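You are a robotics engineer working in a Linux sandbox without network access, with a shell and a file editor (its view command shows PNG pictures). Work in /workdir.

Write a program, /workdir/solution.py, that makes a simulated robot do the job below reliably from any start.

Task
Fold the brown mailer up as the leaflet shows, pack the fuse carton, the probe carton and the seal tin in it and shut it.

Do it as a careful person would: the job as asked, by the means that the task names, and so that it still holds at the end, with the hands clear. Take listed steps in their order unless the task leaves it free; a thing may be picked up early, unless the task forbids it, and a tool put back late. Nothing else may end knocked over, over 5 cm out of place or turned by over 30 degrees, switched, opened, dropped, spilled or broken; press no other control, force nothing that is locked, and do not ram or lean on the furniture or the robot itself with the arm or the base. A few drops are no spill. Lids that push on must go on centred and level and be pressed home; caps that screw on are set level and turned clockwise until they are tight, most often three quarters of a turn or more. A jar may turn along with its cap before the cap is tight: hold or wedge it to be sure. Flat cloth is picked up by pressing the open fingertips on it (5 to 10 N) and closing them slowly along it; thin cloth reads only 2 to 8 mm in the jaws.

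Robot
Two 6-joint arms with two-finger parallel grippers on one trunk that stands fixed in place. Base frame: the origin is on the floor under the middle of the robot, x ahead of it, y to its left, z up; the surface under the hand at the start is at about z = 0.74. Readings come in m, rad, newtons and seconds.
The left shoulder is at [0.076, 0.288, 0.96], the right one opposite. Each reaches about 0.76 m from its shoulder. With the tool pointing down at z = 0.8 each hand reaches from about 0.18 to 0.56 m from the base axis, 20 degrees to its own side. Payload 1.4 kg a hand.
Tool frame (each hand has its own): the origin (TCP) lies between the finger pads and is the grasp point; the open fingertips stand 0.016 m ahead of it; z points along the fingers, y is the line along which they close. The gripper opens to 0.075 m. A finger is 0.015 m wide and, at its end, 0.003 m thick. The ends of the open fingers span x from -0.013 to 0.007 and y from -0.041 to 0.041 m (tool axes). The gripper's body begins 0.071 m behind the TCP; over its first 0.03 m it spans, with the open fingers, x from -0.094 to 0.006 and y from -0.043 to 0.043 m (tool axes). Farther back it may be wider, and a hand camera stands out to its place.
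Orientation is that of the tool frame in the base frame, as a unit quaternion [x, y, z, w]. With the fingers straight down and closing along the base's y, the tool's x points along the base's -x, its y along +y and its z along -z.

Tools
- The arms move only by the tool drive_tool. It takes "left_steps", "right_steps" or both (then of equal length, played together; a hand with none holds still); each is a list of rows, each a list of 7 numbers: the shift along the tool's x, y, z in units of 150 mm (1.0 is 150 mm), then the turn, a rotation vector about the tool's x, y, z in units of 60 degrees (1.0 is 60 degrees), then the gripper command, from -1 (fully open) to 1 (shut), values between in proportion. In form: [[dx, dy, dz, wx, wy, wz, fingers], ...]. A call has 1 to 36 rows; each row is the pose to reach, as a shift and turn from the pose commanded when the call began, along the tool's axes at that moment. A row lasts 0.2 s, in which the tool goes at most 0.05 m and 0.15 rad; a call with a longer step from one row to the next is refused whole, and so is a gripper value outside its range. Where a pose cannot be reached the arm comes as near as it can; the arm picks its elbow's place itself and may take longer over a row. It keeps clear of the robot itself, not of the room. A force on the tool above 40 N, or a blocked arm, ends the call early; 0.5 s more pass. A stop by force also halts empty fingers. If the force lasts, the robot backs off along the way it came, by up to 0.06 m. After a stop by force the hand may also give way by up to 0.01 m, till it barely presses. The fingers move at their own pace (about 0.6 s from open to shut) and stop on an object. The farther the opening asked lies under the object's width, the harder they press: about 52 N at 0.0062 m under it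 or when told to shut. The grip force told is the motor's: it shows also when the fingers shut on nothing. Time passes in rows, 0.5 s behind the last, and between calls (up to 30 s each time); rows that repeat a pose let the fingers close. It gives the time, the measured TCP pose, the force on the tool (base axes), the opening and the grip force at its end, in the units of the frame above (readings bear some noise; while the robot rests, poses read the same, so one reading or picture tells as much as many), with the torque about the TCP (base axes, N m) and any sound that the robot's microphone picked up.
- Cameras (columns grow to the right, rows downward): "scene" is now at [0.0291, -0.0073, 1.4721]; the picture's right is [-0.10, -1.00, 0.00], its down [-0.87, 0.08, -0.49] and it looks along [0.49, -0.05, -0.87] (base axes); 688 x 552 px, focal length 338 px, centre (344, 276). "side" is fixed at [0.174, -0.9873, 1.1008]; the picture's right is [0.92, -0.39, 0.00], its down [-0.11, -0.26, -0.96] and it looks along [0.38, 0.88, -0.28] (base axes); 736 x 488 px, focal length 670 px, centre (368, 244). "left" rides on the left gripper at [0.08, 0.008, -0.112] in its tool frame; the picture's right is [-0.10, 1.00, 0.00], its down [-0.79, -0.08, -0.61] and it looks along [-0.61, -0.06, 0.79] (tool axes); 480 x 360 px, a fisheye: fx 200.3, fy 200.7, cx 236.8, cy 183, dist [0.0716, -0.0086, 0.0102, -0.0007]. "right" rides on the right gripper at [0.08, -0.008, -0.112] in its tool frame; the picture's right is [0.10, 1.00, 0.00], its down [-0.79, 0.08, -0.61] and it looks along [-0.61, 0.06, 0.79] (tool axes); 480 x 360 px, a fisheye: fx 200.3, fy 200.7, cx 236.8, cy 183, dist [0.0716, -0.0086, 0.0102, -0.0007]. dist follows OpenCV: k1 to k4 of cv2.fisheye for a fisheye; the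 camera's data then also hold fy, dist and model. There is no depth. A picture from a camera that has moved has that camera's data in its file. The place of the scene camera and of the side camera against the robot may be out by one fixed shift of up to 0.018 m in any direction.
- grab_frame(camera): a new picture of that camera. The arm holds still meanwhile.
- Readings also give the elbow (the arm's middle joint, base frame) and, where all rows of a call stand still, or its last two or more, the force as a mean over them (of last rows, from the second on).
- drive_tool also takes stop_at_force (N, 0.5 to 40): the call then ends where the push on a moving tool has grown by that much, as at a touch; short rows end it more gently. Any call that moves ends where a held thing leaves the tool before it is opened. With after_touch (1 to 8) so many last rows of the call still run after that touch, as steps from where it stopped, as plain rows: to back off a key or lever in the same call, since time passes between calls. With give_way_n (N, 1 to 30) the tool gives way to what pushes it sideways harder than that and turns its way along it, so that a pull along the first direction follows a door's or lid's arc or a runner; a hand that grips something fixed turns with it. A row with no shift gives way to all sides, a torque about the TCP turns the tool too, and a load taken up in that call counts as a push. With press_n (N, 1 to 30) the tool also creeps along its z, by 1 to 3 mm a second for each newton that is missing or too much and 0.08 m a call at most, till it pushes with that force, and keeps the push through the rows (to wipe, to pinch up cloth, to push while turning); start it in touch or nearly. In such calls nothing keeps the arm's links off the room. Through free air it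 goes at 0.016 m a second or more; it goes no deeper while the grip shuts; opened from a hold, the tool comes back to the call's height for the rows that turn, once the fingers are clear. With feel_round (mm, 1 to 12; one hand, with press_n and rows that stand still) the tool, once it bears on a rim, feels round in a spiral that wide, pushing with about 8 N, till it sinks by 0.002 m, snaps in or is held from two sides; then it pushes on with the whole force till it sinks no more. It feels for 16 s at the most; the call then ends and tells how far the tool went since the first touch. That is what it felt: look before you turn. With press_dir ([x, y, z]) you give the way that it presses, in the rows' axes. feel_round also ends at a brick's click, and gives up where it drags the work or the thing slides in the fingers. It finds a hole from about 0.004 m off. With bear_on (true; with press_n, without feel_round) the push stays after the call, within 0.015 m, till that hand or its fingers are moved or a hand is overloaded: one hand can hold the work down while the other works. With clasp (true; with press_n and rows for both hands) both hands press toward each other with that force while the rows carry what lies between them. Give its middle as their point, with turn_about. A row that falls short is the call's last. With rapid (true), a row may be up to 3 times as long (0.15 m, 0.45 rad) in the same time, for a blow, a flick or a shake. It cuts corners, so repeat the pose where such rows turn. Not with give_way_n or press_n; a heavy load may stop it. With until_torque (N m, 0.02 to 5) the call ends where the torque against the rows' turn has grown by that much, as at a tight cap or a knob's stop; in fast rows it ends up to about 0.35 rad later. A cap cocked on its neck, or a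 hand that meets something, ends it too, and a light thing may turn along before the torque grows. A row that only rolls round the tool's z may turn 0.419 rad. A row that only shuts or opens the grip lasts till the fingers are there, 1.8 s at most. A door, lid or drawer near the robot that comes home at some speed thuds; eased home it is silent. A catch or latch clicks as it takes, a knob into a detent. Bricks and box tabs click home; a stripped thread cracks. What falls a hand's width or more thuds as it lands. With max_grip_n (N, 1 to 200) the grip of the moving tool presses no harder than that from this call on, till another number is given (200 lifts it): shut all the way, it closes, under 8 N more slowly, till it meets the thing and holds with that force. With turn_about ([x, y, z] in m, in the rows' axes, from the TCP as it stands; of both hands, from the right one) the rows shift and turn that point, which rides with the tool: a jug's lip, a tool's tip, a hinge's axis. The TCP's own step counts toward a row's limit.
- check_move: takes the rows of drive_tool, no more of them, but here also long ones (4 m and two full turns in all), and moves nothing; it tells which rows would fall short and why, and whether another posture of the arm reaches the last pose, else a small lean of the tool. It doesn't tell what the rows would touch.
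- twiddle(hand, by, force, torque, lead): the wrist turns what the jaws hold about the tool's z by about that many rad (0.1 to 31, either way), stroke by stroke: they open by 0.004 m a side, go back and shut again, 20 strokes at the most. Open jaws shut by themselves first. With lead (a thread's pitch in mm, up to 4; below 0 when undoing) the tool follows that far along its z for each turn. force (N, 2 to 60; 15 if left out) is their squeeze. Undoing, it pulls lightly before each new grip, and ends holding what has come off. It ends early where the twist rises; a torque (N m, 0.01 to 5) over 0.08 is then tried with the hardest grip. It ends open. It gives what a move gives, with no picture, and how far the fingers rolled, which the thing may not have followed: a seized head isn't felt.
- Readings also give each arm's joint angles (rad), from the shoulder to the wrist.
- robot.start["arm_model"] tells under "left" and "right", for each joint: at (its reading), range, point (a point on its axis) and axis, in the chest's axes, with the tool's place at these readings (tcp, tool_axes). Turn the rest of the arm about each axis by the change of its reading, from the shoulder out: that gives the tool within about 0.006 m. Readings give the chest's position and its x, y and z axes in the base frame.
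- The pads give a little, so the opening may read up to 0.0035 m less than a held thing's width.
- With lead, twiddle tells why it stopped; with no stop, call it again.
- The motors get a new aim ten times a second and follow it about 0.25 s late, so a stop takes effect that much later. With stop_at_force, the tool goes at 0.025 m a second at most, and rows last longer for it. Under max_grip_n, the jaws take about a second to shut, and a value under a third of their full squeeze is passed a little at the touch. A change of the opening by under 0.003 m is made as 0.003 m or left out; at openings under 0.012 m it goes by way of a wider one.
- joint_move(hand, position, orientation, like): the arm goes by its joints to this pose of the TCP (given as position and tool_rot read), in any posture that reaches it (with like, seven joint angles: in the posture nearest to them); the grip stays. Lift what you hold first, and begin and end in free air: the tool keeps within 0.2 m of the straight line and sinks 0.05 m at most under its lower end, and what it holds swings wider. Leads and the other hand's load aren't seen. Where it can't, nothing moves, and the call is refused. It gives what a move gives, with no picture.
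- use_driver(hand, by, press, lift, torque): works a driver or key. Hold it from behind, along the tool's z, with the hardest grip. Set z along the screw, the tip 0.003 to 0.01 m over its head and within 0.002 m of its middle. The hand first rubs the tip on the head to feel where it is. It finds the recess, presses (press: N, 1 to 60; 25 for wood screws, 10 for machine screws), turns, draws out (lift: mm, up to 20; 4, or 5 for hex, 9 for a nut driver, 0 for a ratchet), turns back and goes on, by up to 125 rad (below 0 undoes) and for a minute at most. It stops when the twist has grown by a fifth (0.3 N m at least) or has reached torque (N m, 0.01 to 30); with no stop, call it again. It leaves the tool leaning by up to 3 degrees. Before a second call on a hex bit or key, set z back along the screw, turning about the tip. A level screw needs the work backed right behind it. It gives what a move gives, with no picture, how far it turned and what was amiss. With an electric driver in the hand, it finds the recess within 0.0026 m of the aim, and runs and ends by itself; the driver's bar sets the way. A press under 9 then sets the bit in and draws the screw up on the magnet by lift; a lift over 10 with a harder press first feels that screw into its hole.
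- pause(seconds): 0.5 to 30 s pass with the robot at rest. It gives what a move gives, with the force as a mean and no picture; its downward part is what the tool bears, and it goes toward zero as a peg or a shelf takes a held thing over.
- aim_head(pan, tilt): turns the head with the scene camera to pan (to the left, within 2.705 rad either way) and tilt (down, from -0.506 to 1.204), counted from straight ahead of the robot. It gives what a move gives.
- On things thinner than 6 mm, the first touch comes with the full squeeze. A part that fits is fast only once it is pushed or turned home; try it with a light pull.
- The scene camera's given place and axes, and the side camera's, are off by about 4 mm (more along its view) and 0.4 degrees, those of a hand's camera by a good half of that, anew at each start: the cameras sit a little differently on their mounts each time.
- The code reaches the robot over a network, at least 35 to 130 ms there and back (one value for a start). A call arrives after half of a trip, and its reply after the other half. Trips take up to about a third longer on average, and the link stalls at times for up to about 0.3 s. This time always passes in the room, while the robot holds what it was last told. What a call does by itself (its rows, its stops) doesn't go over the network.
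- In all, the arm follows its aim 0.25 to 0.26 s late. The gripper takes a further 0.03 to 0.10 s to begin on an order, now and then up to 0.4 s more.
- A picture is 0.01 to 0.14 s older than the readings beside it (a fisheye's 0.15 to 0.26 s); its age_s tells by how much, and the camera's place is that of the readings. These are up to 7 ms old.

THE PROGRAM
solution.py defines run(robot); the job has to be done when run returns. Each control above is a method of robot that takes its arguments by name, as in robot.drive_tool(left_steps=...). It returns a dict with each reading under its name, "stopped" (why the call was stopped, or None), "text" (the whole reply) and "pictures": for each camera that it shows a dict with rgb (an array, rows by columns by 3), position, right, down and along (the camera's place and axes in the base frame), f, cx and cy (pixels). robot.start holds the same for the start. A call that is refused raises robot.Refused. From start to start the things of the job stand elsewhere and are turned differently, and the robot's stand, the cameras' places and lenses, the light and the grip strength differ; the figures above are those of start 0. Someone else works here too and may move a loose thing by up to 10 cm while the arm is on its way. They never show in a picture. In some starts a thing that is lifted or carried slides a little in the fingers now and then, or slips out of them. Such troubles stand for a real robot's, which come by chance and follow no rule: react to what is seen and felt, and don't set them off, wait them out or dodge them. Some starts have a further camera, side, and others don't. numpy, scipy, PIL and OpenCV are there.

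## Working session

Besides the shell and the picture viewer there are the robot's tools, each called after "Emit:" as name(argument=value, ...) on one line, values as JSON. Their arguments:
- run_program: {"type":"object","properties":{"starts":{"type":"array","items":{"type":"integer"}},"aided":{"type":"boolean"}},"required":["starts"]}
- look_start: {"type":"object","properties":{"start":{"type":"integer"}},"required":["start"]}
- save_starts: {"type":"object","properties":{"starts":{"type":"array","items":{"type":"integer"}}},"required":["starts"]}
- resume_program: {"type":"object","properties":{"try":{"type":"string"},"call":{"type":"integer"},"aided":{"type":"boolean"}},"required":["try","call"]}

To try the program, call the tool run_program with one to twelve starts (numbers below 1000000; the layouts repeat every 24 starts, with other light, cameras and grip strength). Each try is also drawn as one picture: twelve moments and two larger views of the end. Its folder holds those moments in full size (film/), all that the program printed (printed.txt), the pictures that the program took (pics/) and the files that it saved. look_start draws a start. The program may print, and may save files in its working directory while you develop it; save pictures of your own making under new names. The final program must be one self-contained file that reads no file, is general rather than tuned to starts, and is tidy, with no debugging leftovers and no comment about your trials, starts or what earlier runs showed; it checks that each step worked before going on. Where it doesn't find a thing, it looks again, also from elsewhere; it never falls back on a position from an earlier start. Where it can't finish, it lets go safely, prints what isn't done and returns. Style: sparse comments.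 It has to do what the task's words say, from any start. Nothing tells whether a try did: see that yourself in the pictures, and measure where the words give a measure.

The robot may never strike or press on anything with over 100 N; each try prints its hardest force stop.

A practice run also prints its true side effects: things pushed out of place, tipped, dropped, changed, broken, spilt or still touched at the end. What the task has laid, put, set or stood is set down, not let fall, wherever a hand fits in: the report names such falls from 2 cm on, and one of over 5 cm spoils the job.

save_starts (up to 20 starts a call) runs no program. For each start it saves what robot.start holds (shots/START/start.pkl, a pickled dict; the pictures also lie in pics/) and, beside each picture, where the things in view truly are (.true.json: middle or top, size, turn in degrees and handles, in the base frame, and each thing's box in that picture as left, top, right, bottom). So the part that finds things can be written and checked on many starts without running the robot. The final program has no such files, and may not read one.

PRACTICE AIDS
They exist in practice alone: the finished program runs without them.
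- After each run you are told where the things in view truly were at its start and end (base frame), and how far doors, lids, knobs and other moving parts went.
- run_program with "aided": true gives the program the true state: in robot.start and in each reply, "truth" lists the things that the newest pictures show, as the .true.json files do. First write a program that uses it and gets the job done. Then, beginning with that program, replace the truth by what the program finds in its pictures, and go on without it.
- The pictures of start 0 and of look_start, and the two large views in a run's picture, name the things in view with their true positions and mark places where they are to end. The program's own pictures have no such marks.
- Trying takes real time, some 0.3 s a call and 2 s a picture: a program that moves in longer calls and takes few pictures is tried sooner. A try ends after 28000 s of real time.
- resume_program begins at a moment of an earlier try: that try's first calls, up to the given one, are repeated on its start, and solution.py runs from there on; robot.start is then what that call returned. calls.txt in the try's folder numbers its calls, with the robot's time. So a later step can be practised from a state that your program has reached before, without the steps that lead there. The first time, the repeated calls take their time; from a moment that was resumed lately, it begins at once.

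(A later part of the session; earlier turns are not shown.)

View /workdir/pics/m.png

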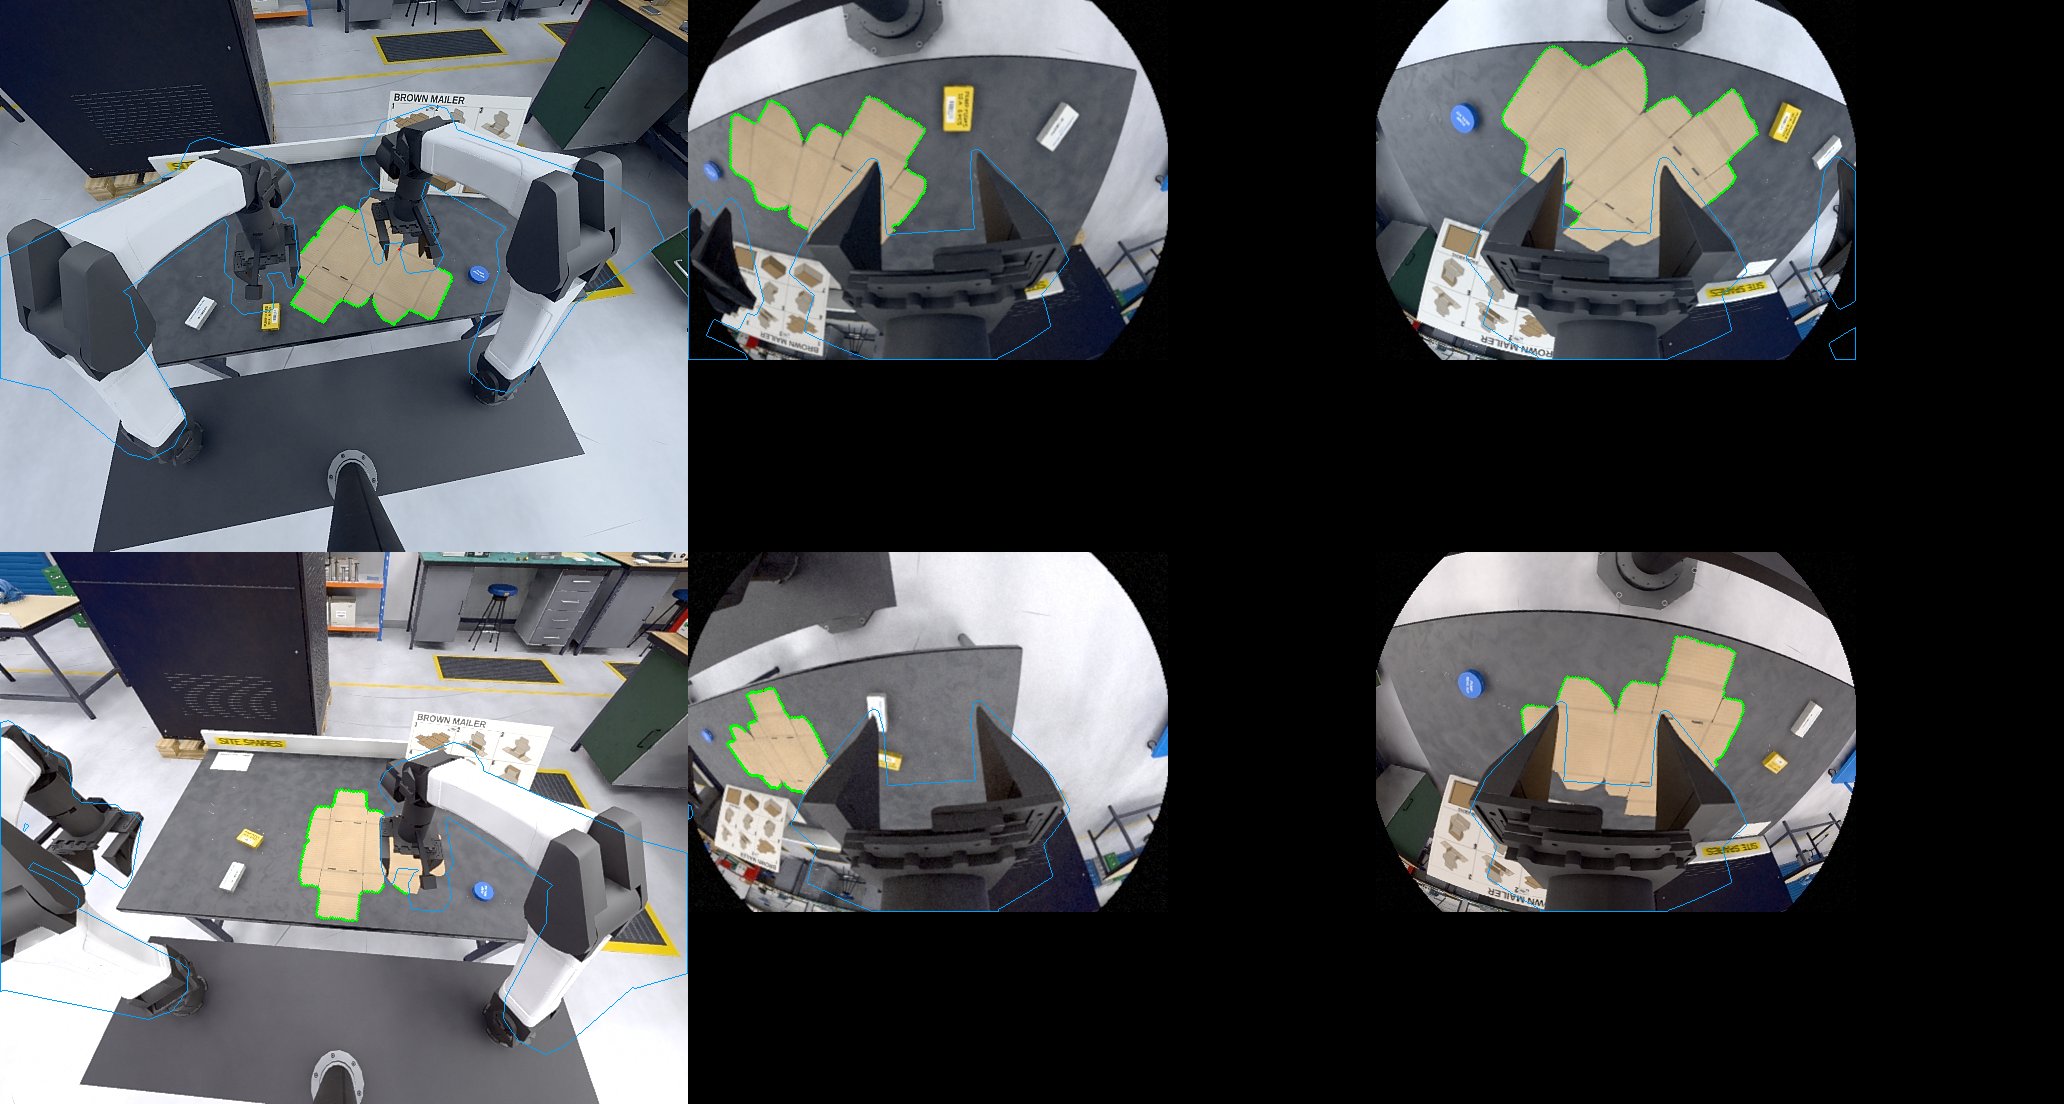

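View /workdir/pics/rect.png

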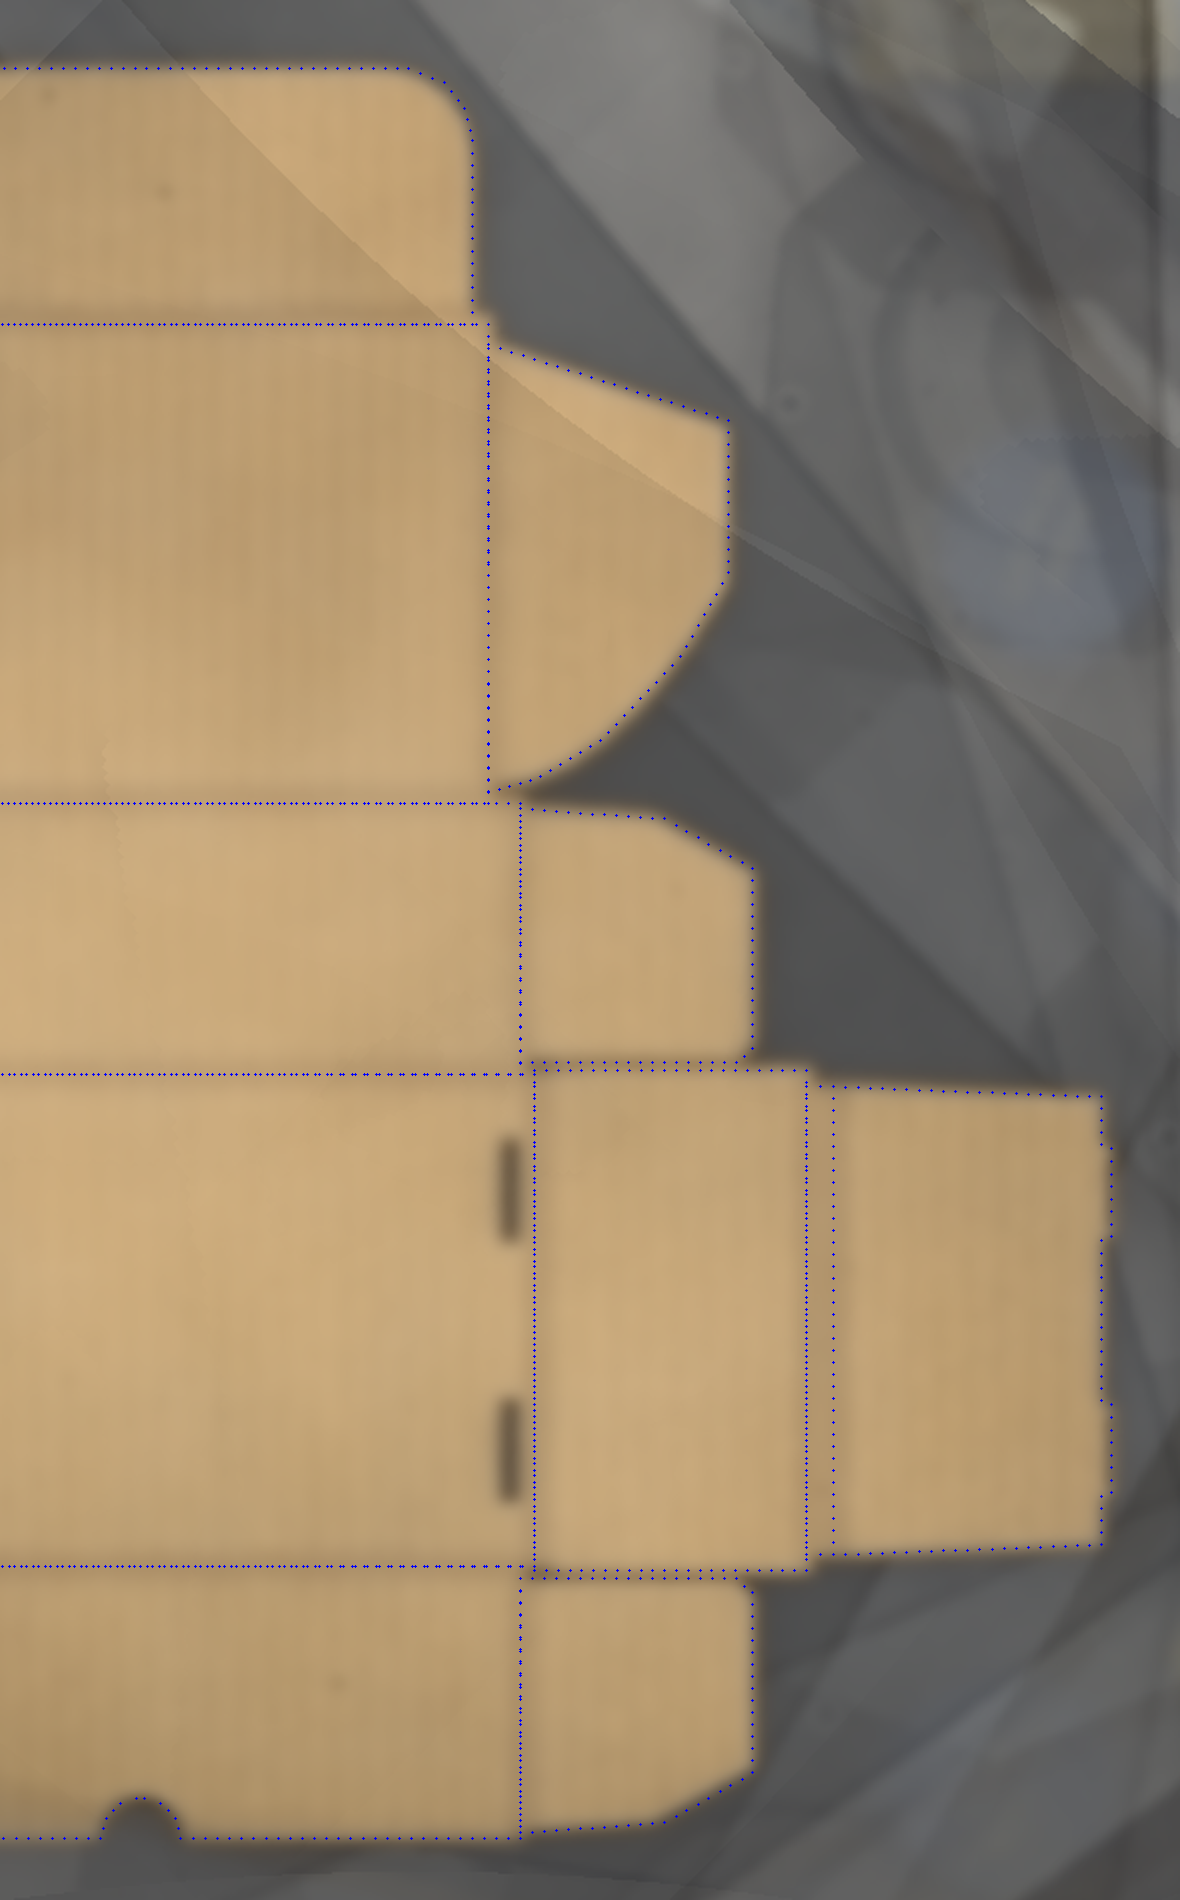

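```bash
cd /workdir; ls -la . dev dev/src runs
```

```text
.:
total 36
drwxr-xr-x  7 agent agent 4096 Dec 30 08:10 .
drwxr-xr-x 22 root  root  4096 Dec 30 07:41 ..
drwxr-xr-x  4 agent agent 4096 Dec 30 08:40 dev
drwxr-xr-x  2 agent agent 4096 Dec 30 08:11 pics
drwxr-xr-x  9 agent agent 4096 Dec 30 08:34 runs
drwxr-xr-x 26 agent agent 4096 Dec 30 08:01 shots
-rw-r--r--  1 agent agent 2036 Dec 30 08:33 solution.py
drwxr-xr-x  3 agent agent 4096 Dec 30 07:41 start0

dev:
total 56
drwxr-xr-x 4 agent agent 4096 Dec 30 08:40 .
drwxr-xr-x 7 agent agent 4096 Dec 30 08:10 ..
drwxr-xr-x 2 agent agent 4096 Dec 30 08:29 __pycache__
-rw-r--r-- 1 agent agent 2845 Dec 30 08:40 env.py
-rw-r--r-- 1 agent agent 1712 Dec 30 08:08 geo.py
-rw-r--r-- 1 agent agent  681 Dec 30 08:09 kin.py
-rw-r--r-- 1 agent agent 5861 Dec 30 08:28 lib0.py
-rw-r--r-- 1 agent agent  922 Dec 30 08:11 mont.py
drwxr-xr-x 2 agent agent 4096 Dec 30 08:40 src
-rw-r--r-- 1 agent agent 1706 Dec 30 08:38 stiff.py
-rw-r--r-- 1 agent agent 1671 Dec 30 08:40 t_fit.py
-rw-r--r-- 1 agent agent  942 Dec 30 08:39 t_outline.py
-rw-r--r-- 1 agent agent  871 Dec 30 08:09 table.py

dev/src:
total 36
drwxr-xr-x 2 agent agent 4096 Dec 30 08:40 .
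drwxr-xr-x 4 agent agent 4096 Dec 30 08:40 ..
-rw-r--r-- 1 agent agent 4228 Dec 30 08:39 a_geom.py
-rw-r--r-- 1 agent agent 3858 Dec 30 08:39 b_card.py
-rw-r--r-- 1 agent agent 1555 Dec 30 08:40 c_body.py
-rw-r--r-- 1 agent agent 9524 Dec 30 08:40 d_vision.py

runs:
total 36
drwxr-xr-x 9 agent agent 4096 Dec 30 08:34 .
drwxr-xr-x 7 agent agent 4096 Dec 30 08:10 ..
drwxr-xr-x 4 agent agent 4096 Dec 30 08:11 003_start10
drwxr-xr-x 4 agent agent 4096 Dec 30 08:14 004_start10
drwxr-xr-x 4 agent agent 4096 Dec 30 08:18 005_start10
drwxr-xr-x 4 agent agent 4096 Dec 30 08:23 006_start23
drwxr-xr-x 4 agent agent 4096 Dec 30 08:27 007_start23
drwxr-xr-x 4 agent agent 4096 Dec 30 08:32 008_start23
drwxr-xr-x 4 agent agent 4096 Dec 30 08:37 009_start10
```

```bash
cd /workdir/dev; cat src/a_geom.py src/b_card.py src/c_body.py
```

```text
import cv2
import numpy as np
from scipy.spatial.transform import Rotation

# Lengths are in mm, angles in degrees (joint angles in rad), forces in N.
BENCH = 740.0
HANDS = ("left", "right")
EX, EY, EZ = np.eye(3)


def sind(a):
    return np.sin(np.radians(a))


def cosd(a):
    return np.cos(np.radians(a))


def wrap(a, period=360.0):
    return (a + period / 2) % period - period / 2


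def vec(*v):
    return np.array(v, float)


def unit(v):
    v = np.asarray(v, float)
    return v / np.linalg.norm(v)


def cross(a, b):
    return np.array([a[1] * b[2] - a[2] * b[1], a[2] * b[0] - a[0] * b[2], a[0] * b[1] - a[1] * b[0]])


def expm(v):
    return cv2.Rodrigues(np.asarray(v, float))[0]


def logm(R):
    v = vec(R[2, 1] - R[1, 2], R[0, 2] - R[2, 0], R[1, 0] - R[0, 1]) / 2
    s, c = np.linalg.norm(v), (np.trace(R) - 1) / 2
    if s < 1e-4:
        return v if c > 0 else Rotation.from_matrix(R).as_rotvec()
    return v * np.arctan2(s, c) / s


def rot(axis, angle):
    return expm(unit(axis) * np.radians(angle))


def pose(p=(0, 0, 0), R=None):
    T = np.eye(4)
    T[:3, 3] = p
    if R is not None:
        T[:3, :3] = R
    return T


def inv(T):
    return pose(-T[:3, :3].T @ T[:3, 3], T[:3, :3].T)


def apply(T, P):
    return np.asarray(P, float) @ T[:3, :3].T + T[:3, 3]


def turn_about(point, axis, angle):
    R = rot(axis, angle)
    return pose(point - R @ point, R)


def flat_pose(x, y, yaw, z=BENCH):
    return pose((x, y, z), rot(EZ, yaw))


def yaw_of(T):
    return np.degrees(np.arctan2(T[1, 0], T[0, 0]))


def axes(z, x):
    """Tool axes with the fingers along z and the camera as near to the x side as can be."""
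    z = unit(z)
    x = unit(np.asarray(x, float) - z * (z @ np.asarray(x, float)))
    return np.column_stack([x, cross(z, x), z])


def blend(A, B, t):
    R = A[:3, :3] @ expm(t * logm(A[:3, :3].T @ B[:3, :3]))
    return pose(A[:3, 3] + t * (B[:3, 3] - A[:3, 3]), R)


def gap(A, B):
    return np.linalg.norm(A[:3, 3] - B[:3, 3]), np.degrees(np.linalg.norm(logm(A[:3, :3].T @ B[:3, :3])))


def resample(points, step):
    points = np.asarray(points, float)
    out = []
    for a, b in zip(points, np.roll(points, -1, axis=0)):
        n = max(1, int(round(np.linalg.norm(b - a) / step)))
        out += [a + (b - a) * i / n for i in range(n)]
    return np.array(out)


class Chain:
    """Kinematics of one arm."""

    USED = [0, 1, 3, 4, 5, 6]

    def __init__(self, model, chest):
        chest = np.array(chest)
        self.at = np.array(model["at"])[self.USED]
        self.points = (np.array(model["point"])[self.USED] + chest) * 1000
        self.axes = np.array([unit(model["axis"][i]) for i in self.USED])
        self.low, self.high = np.array(model["range"])[self.USED].T
        R = Rotation.from_matrix(np.array(model["tool_axes"]).T).as_matrix()
        self.tool = pose((np.array(model["tcp"]) + chest) * 1000, R)

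    def links(self, q):
        R, t = np.eye(3), np.zeros(3)
        points, dirs = [], []
        for i in range(6):
            a, p = R @ self.axes[i], R @ self.points[i] + t
            points.append(p)
            dirs.append(a)
            Q = expm(a * (q[i] - self.at[i]))
            R, t = Q @ R, Q @ (t - p) + p
        return pose(t, R) @ self.tool, np.array(points), np.array(dirs)

    def fk(self, q):
        return self.links(q)[0]

    def jacobian(self, q, point=None):
        T, points, dirs = self.links(q)
        point = T[:3, 3] if point is None else point
        return T, np.vstack([np.cross(dirs, point - points).T, dirs.T])

    def ik(self, T, q, margin=0.0):
        q = np.array(q, float)
        scale = vec(1, 1, 1, 200, 200, 200)
        for _ in range(40):
            now, J = self.jacobian(q)
            e = scale * np.r_[T[:3, 3] - now[:3, 3], logm(T[:3, :3] @ now[:3, :3].T)]
            miss = np.linalg.norm(e)
            if miss < 0.02:
                break
            J = J * scale[:, None]
            step = J.T @ np.linalg.solve(J @ J.T + 30 * np.eye(6), e)
            new = np.clip(q + step * min(1, 0.4 / np.abs(step).max()), self.low + margin, self.high - margin)
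            if np.abs(new - q).max() < 1e-4:
                break
            q = new
        return q, miss


# The mailer's frame: origin under the middle of its floor, x toward its right wall, y toward its lid.
HALF = 1.5
FLOOR_X, FLOOR_Y, WALL = 98.4, 61.5, 68.0
EAR_X, LID_X, LID_Y, TUCK_Y = 95.0, 87.0, 129.4, 249.1
TOP_X, INNER_X, EDGE_X, TUCK_END = 166.4, 173.2, 240.2, 313.0


def both_sides(half):
    return half + [(-x, y) for x, y in half[::-1]]


def make_panels():
    """name: (parent, point on the crease, outward direction, outline)"""
    notch = [(10, -129.3), (8.7, -124.3), (5, -120.6), (1, -119.4)]
    tuck = [(83, TUCK_Y), (83, 295), (81, 303), (76, 309.5), (67, TUCK_END)]
    panels = {
        "floor": (None, (0, 0), (0, 0), both_sides([(FLOOR_X, -FLOOR_Y), (FLOOR_X, FLOOR_Y)])),
        "front": ("floor", (0, -FLOOR_Y), (0, -1), both_sides([(EAR_X, -FLOOR_Y), (EAR_X, -129.3)] + notch)),
        "back": ("floor", (0, FLOOR_Y), (0, 1), both_sides([(EAR_X, FLOOR_Y), (EAR_X, LID_Y)])),
        "lid": ("back", (0, LID_Y), (0, 1), both_sides([(LID_X, LID_Y), (LID_X, TUCK_Y)])),
        "tuck": ("lid", (0, TUCK_Y), (0, 1), both_sides(tuck)),
    }
    ear = [(EAR_X, 64.5), (149, 64.5), (153, 68), (153, 113), (131, 125.5), (EAR_X, 128)]
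    wing = [(LID_X, 132), (100, 136), (115, 145), (135, 166), (147, 187), (147, 225), (LID_X, 244)]
    outer = [(FLOOR_X, -62.5), (TOP_X, -62.5), (TOP_X, 62.5), (FLOOR_X, 62.5)]
    top = [(TOP_X, -58.5), (INNER_X, -58.5), (INNER_X, 58.5), (TOP_X, 58.5)]
    inner = [(INNER_X, 58.5), (EDGE_X, 56), (EDGE_X, 44), (242.7, 43), (242.7, 21), (EDGE_X, 20)]
    inner = inner + [(x, -y) for x, y in inner[::-1]]
    for s, tag in ((1, "+"), (-1, "-")):
        for name, parent, x, outline in (
            ("front_ear", "front", EAR_X, [(x, -y) for x, y in ear]),
            ("back_ear", "back", EAR_X, ear),
            ("wing", "lid", LID_X, wing),
            ("outer", "floor", FLOOR_X, outer),
            ("top", "outer" + tag, TOP_X, top),
            ("inner", "top" + tag, INNER_X, inner),
        ):
            panels[name + tag] = (parent, (s * x, 0), (s, 0), [(s * u, v) for u, v in outline])
    return panels


PANELS = make_panels()
CREASES = [name for name in PANELS if name != "floor"]


def crease_line(name):
    _, point, out, _ = PANELS[name]
    return vec(*point, HALF), cross(vec(*out, 0), EZ)


def lineage(name):
    return [] if name == "floor" else lineage(PANELS[name][0]) + [name]


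class Mailer:
    """Where the mailer is and how far each crease is folded."""

    def __init__(self, T, angles=None):
        self.T = T.copy()
        self.angles = dict.fromkeys(CREASES, 0.0) | (angles or {})

    def but(self, angles=None, T=None):
        return Mailer(self.T if T is None else T, self.angles | (angles or {}))

    def frames(self):
        frames = {"floor": self.T}
        for name in CREASES:
            frames[name] = frames[PANELS[name][0]] @ turn_about(*crease_line(name), self.angles[name])
        return frames

    def at(self, x, y, z=0.0):
        return apply(self.T, (x, y, z))

    def dir(self, x, y, z=0.0):
        return self.T[:3, :3] @ vec(x, y, z)


def make_rims(step):
    """Points along each panel's rim with their tangents and outward normals, in the flat blank."""
    rims = {}
    for name, (_, _, _, outline) in PANELS.items():
        outline = np.array(outline, float)
        if cv2.contourArea(outline.astype(np.float32), True) < 0:
            outline = outline[::-1]
        rows = []
        for a, b in zip(outline, np.roll(outline, -1, axis=0)):
            length = np.linalg.norm(b - a)
            n, t = int(round(length / step)), (b - a) / length
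            rows += [[*(a + (b - a) * (i + 0.5) / n), HALF, *t, 0, t[1], -t[0], 0] for i in range(n)]
        ring = resample(outline, 12)
        rims[name] = (np.array(rows), np.column_stack([ring, np.full(len(ring), HALF)]))
    return rims


RIMS = make_rims(5.0)


def block(xs, ys, zs):
    return np.array([(x, y, z) for x in xs for y in ys for z in zs], float)


def rod(a, b, radius):
    along = unit(b - a)
    u = unit(cross(along, EX if abs(along[0]) < 0.8 else EY))
    ring = [radius * (cosd(t) * u + sind(t) * cross(along, u)) for t in range(0, 360, 45)]
    return np.array([end + r for end in (a, b) for r in ring])


def hand_pieces(width):
    """Convex pieces of a gripper in its tool frame, the two fingers first."""
    g = width / 2
    finger = np.vstack([block((-11, 6), (g, g + 3), [16]), block((-94, 6), (g + 2, g + 23), [-58])])
    slide = block((-94, 6), (-g - 23, g + 23), (-58, -76))
    return [
        finger, finger * (1, -1, 1), slide, block((-94, 6), (-43, 43), (-76, -100)),
        rod(vec(-44, 0, -100), vec(-44, 0, -195), 32),
        rod(vec(-15, 0, -140), vec(80, 0, -125), 10),
        block((68, 105), (-22, 22), (-105, -142)),
    ]


def arm_pieces(chain, q, width):
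    T, points, dirs = chain.links(q)
    _, shoulder, elbow, wrist, side_motor, roll = points
    up = cross(dirs[2], unit(wrist - elbow))
    up *= np.sign(up @ (elbow - shoulder))
    inward = dirs[4] * np.sign(dirs[4] @ (roll - side_motor))
    return [apply(T, piece) for piece in hand_pieces(width)] + [
        rod(side_motor + 42 * inward, side_motor - 50 * inward, 35),
        rod(wrist - 42 * dirs[3], wrist + 42 * dirs[3], 40),
        rod(wrist, side_motor, 36),
        rod(elbow + 55 * up, wrist, 36),
        rod(elbow + 65 * up, elbow - 10 * up, 52),
        rod(shoulder, elbow, 40),
    ]
```

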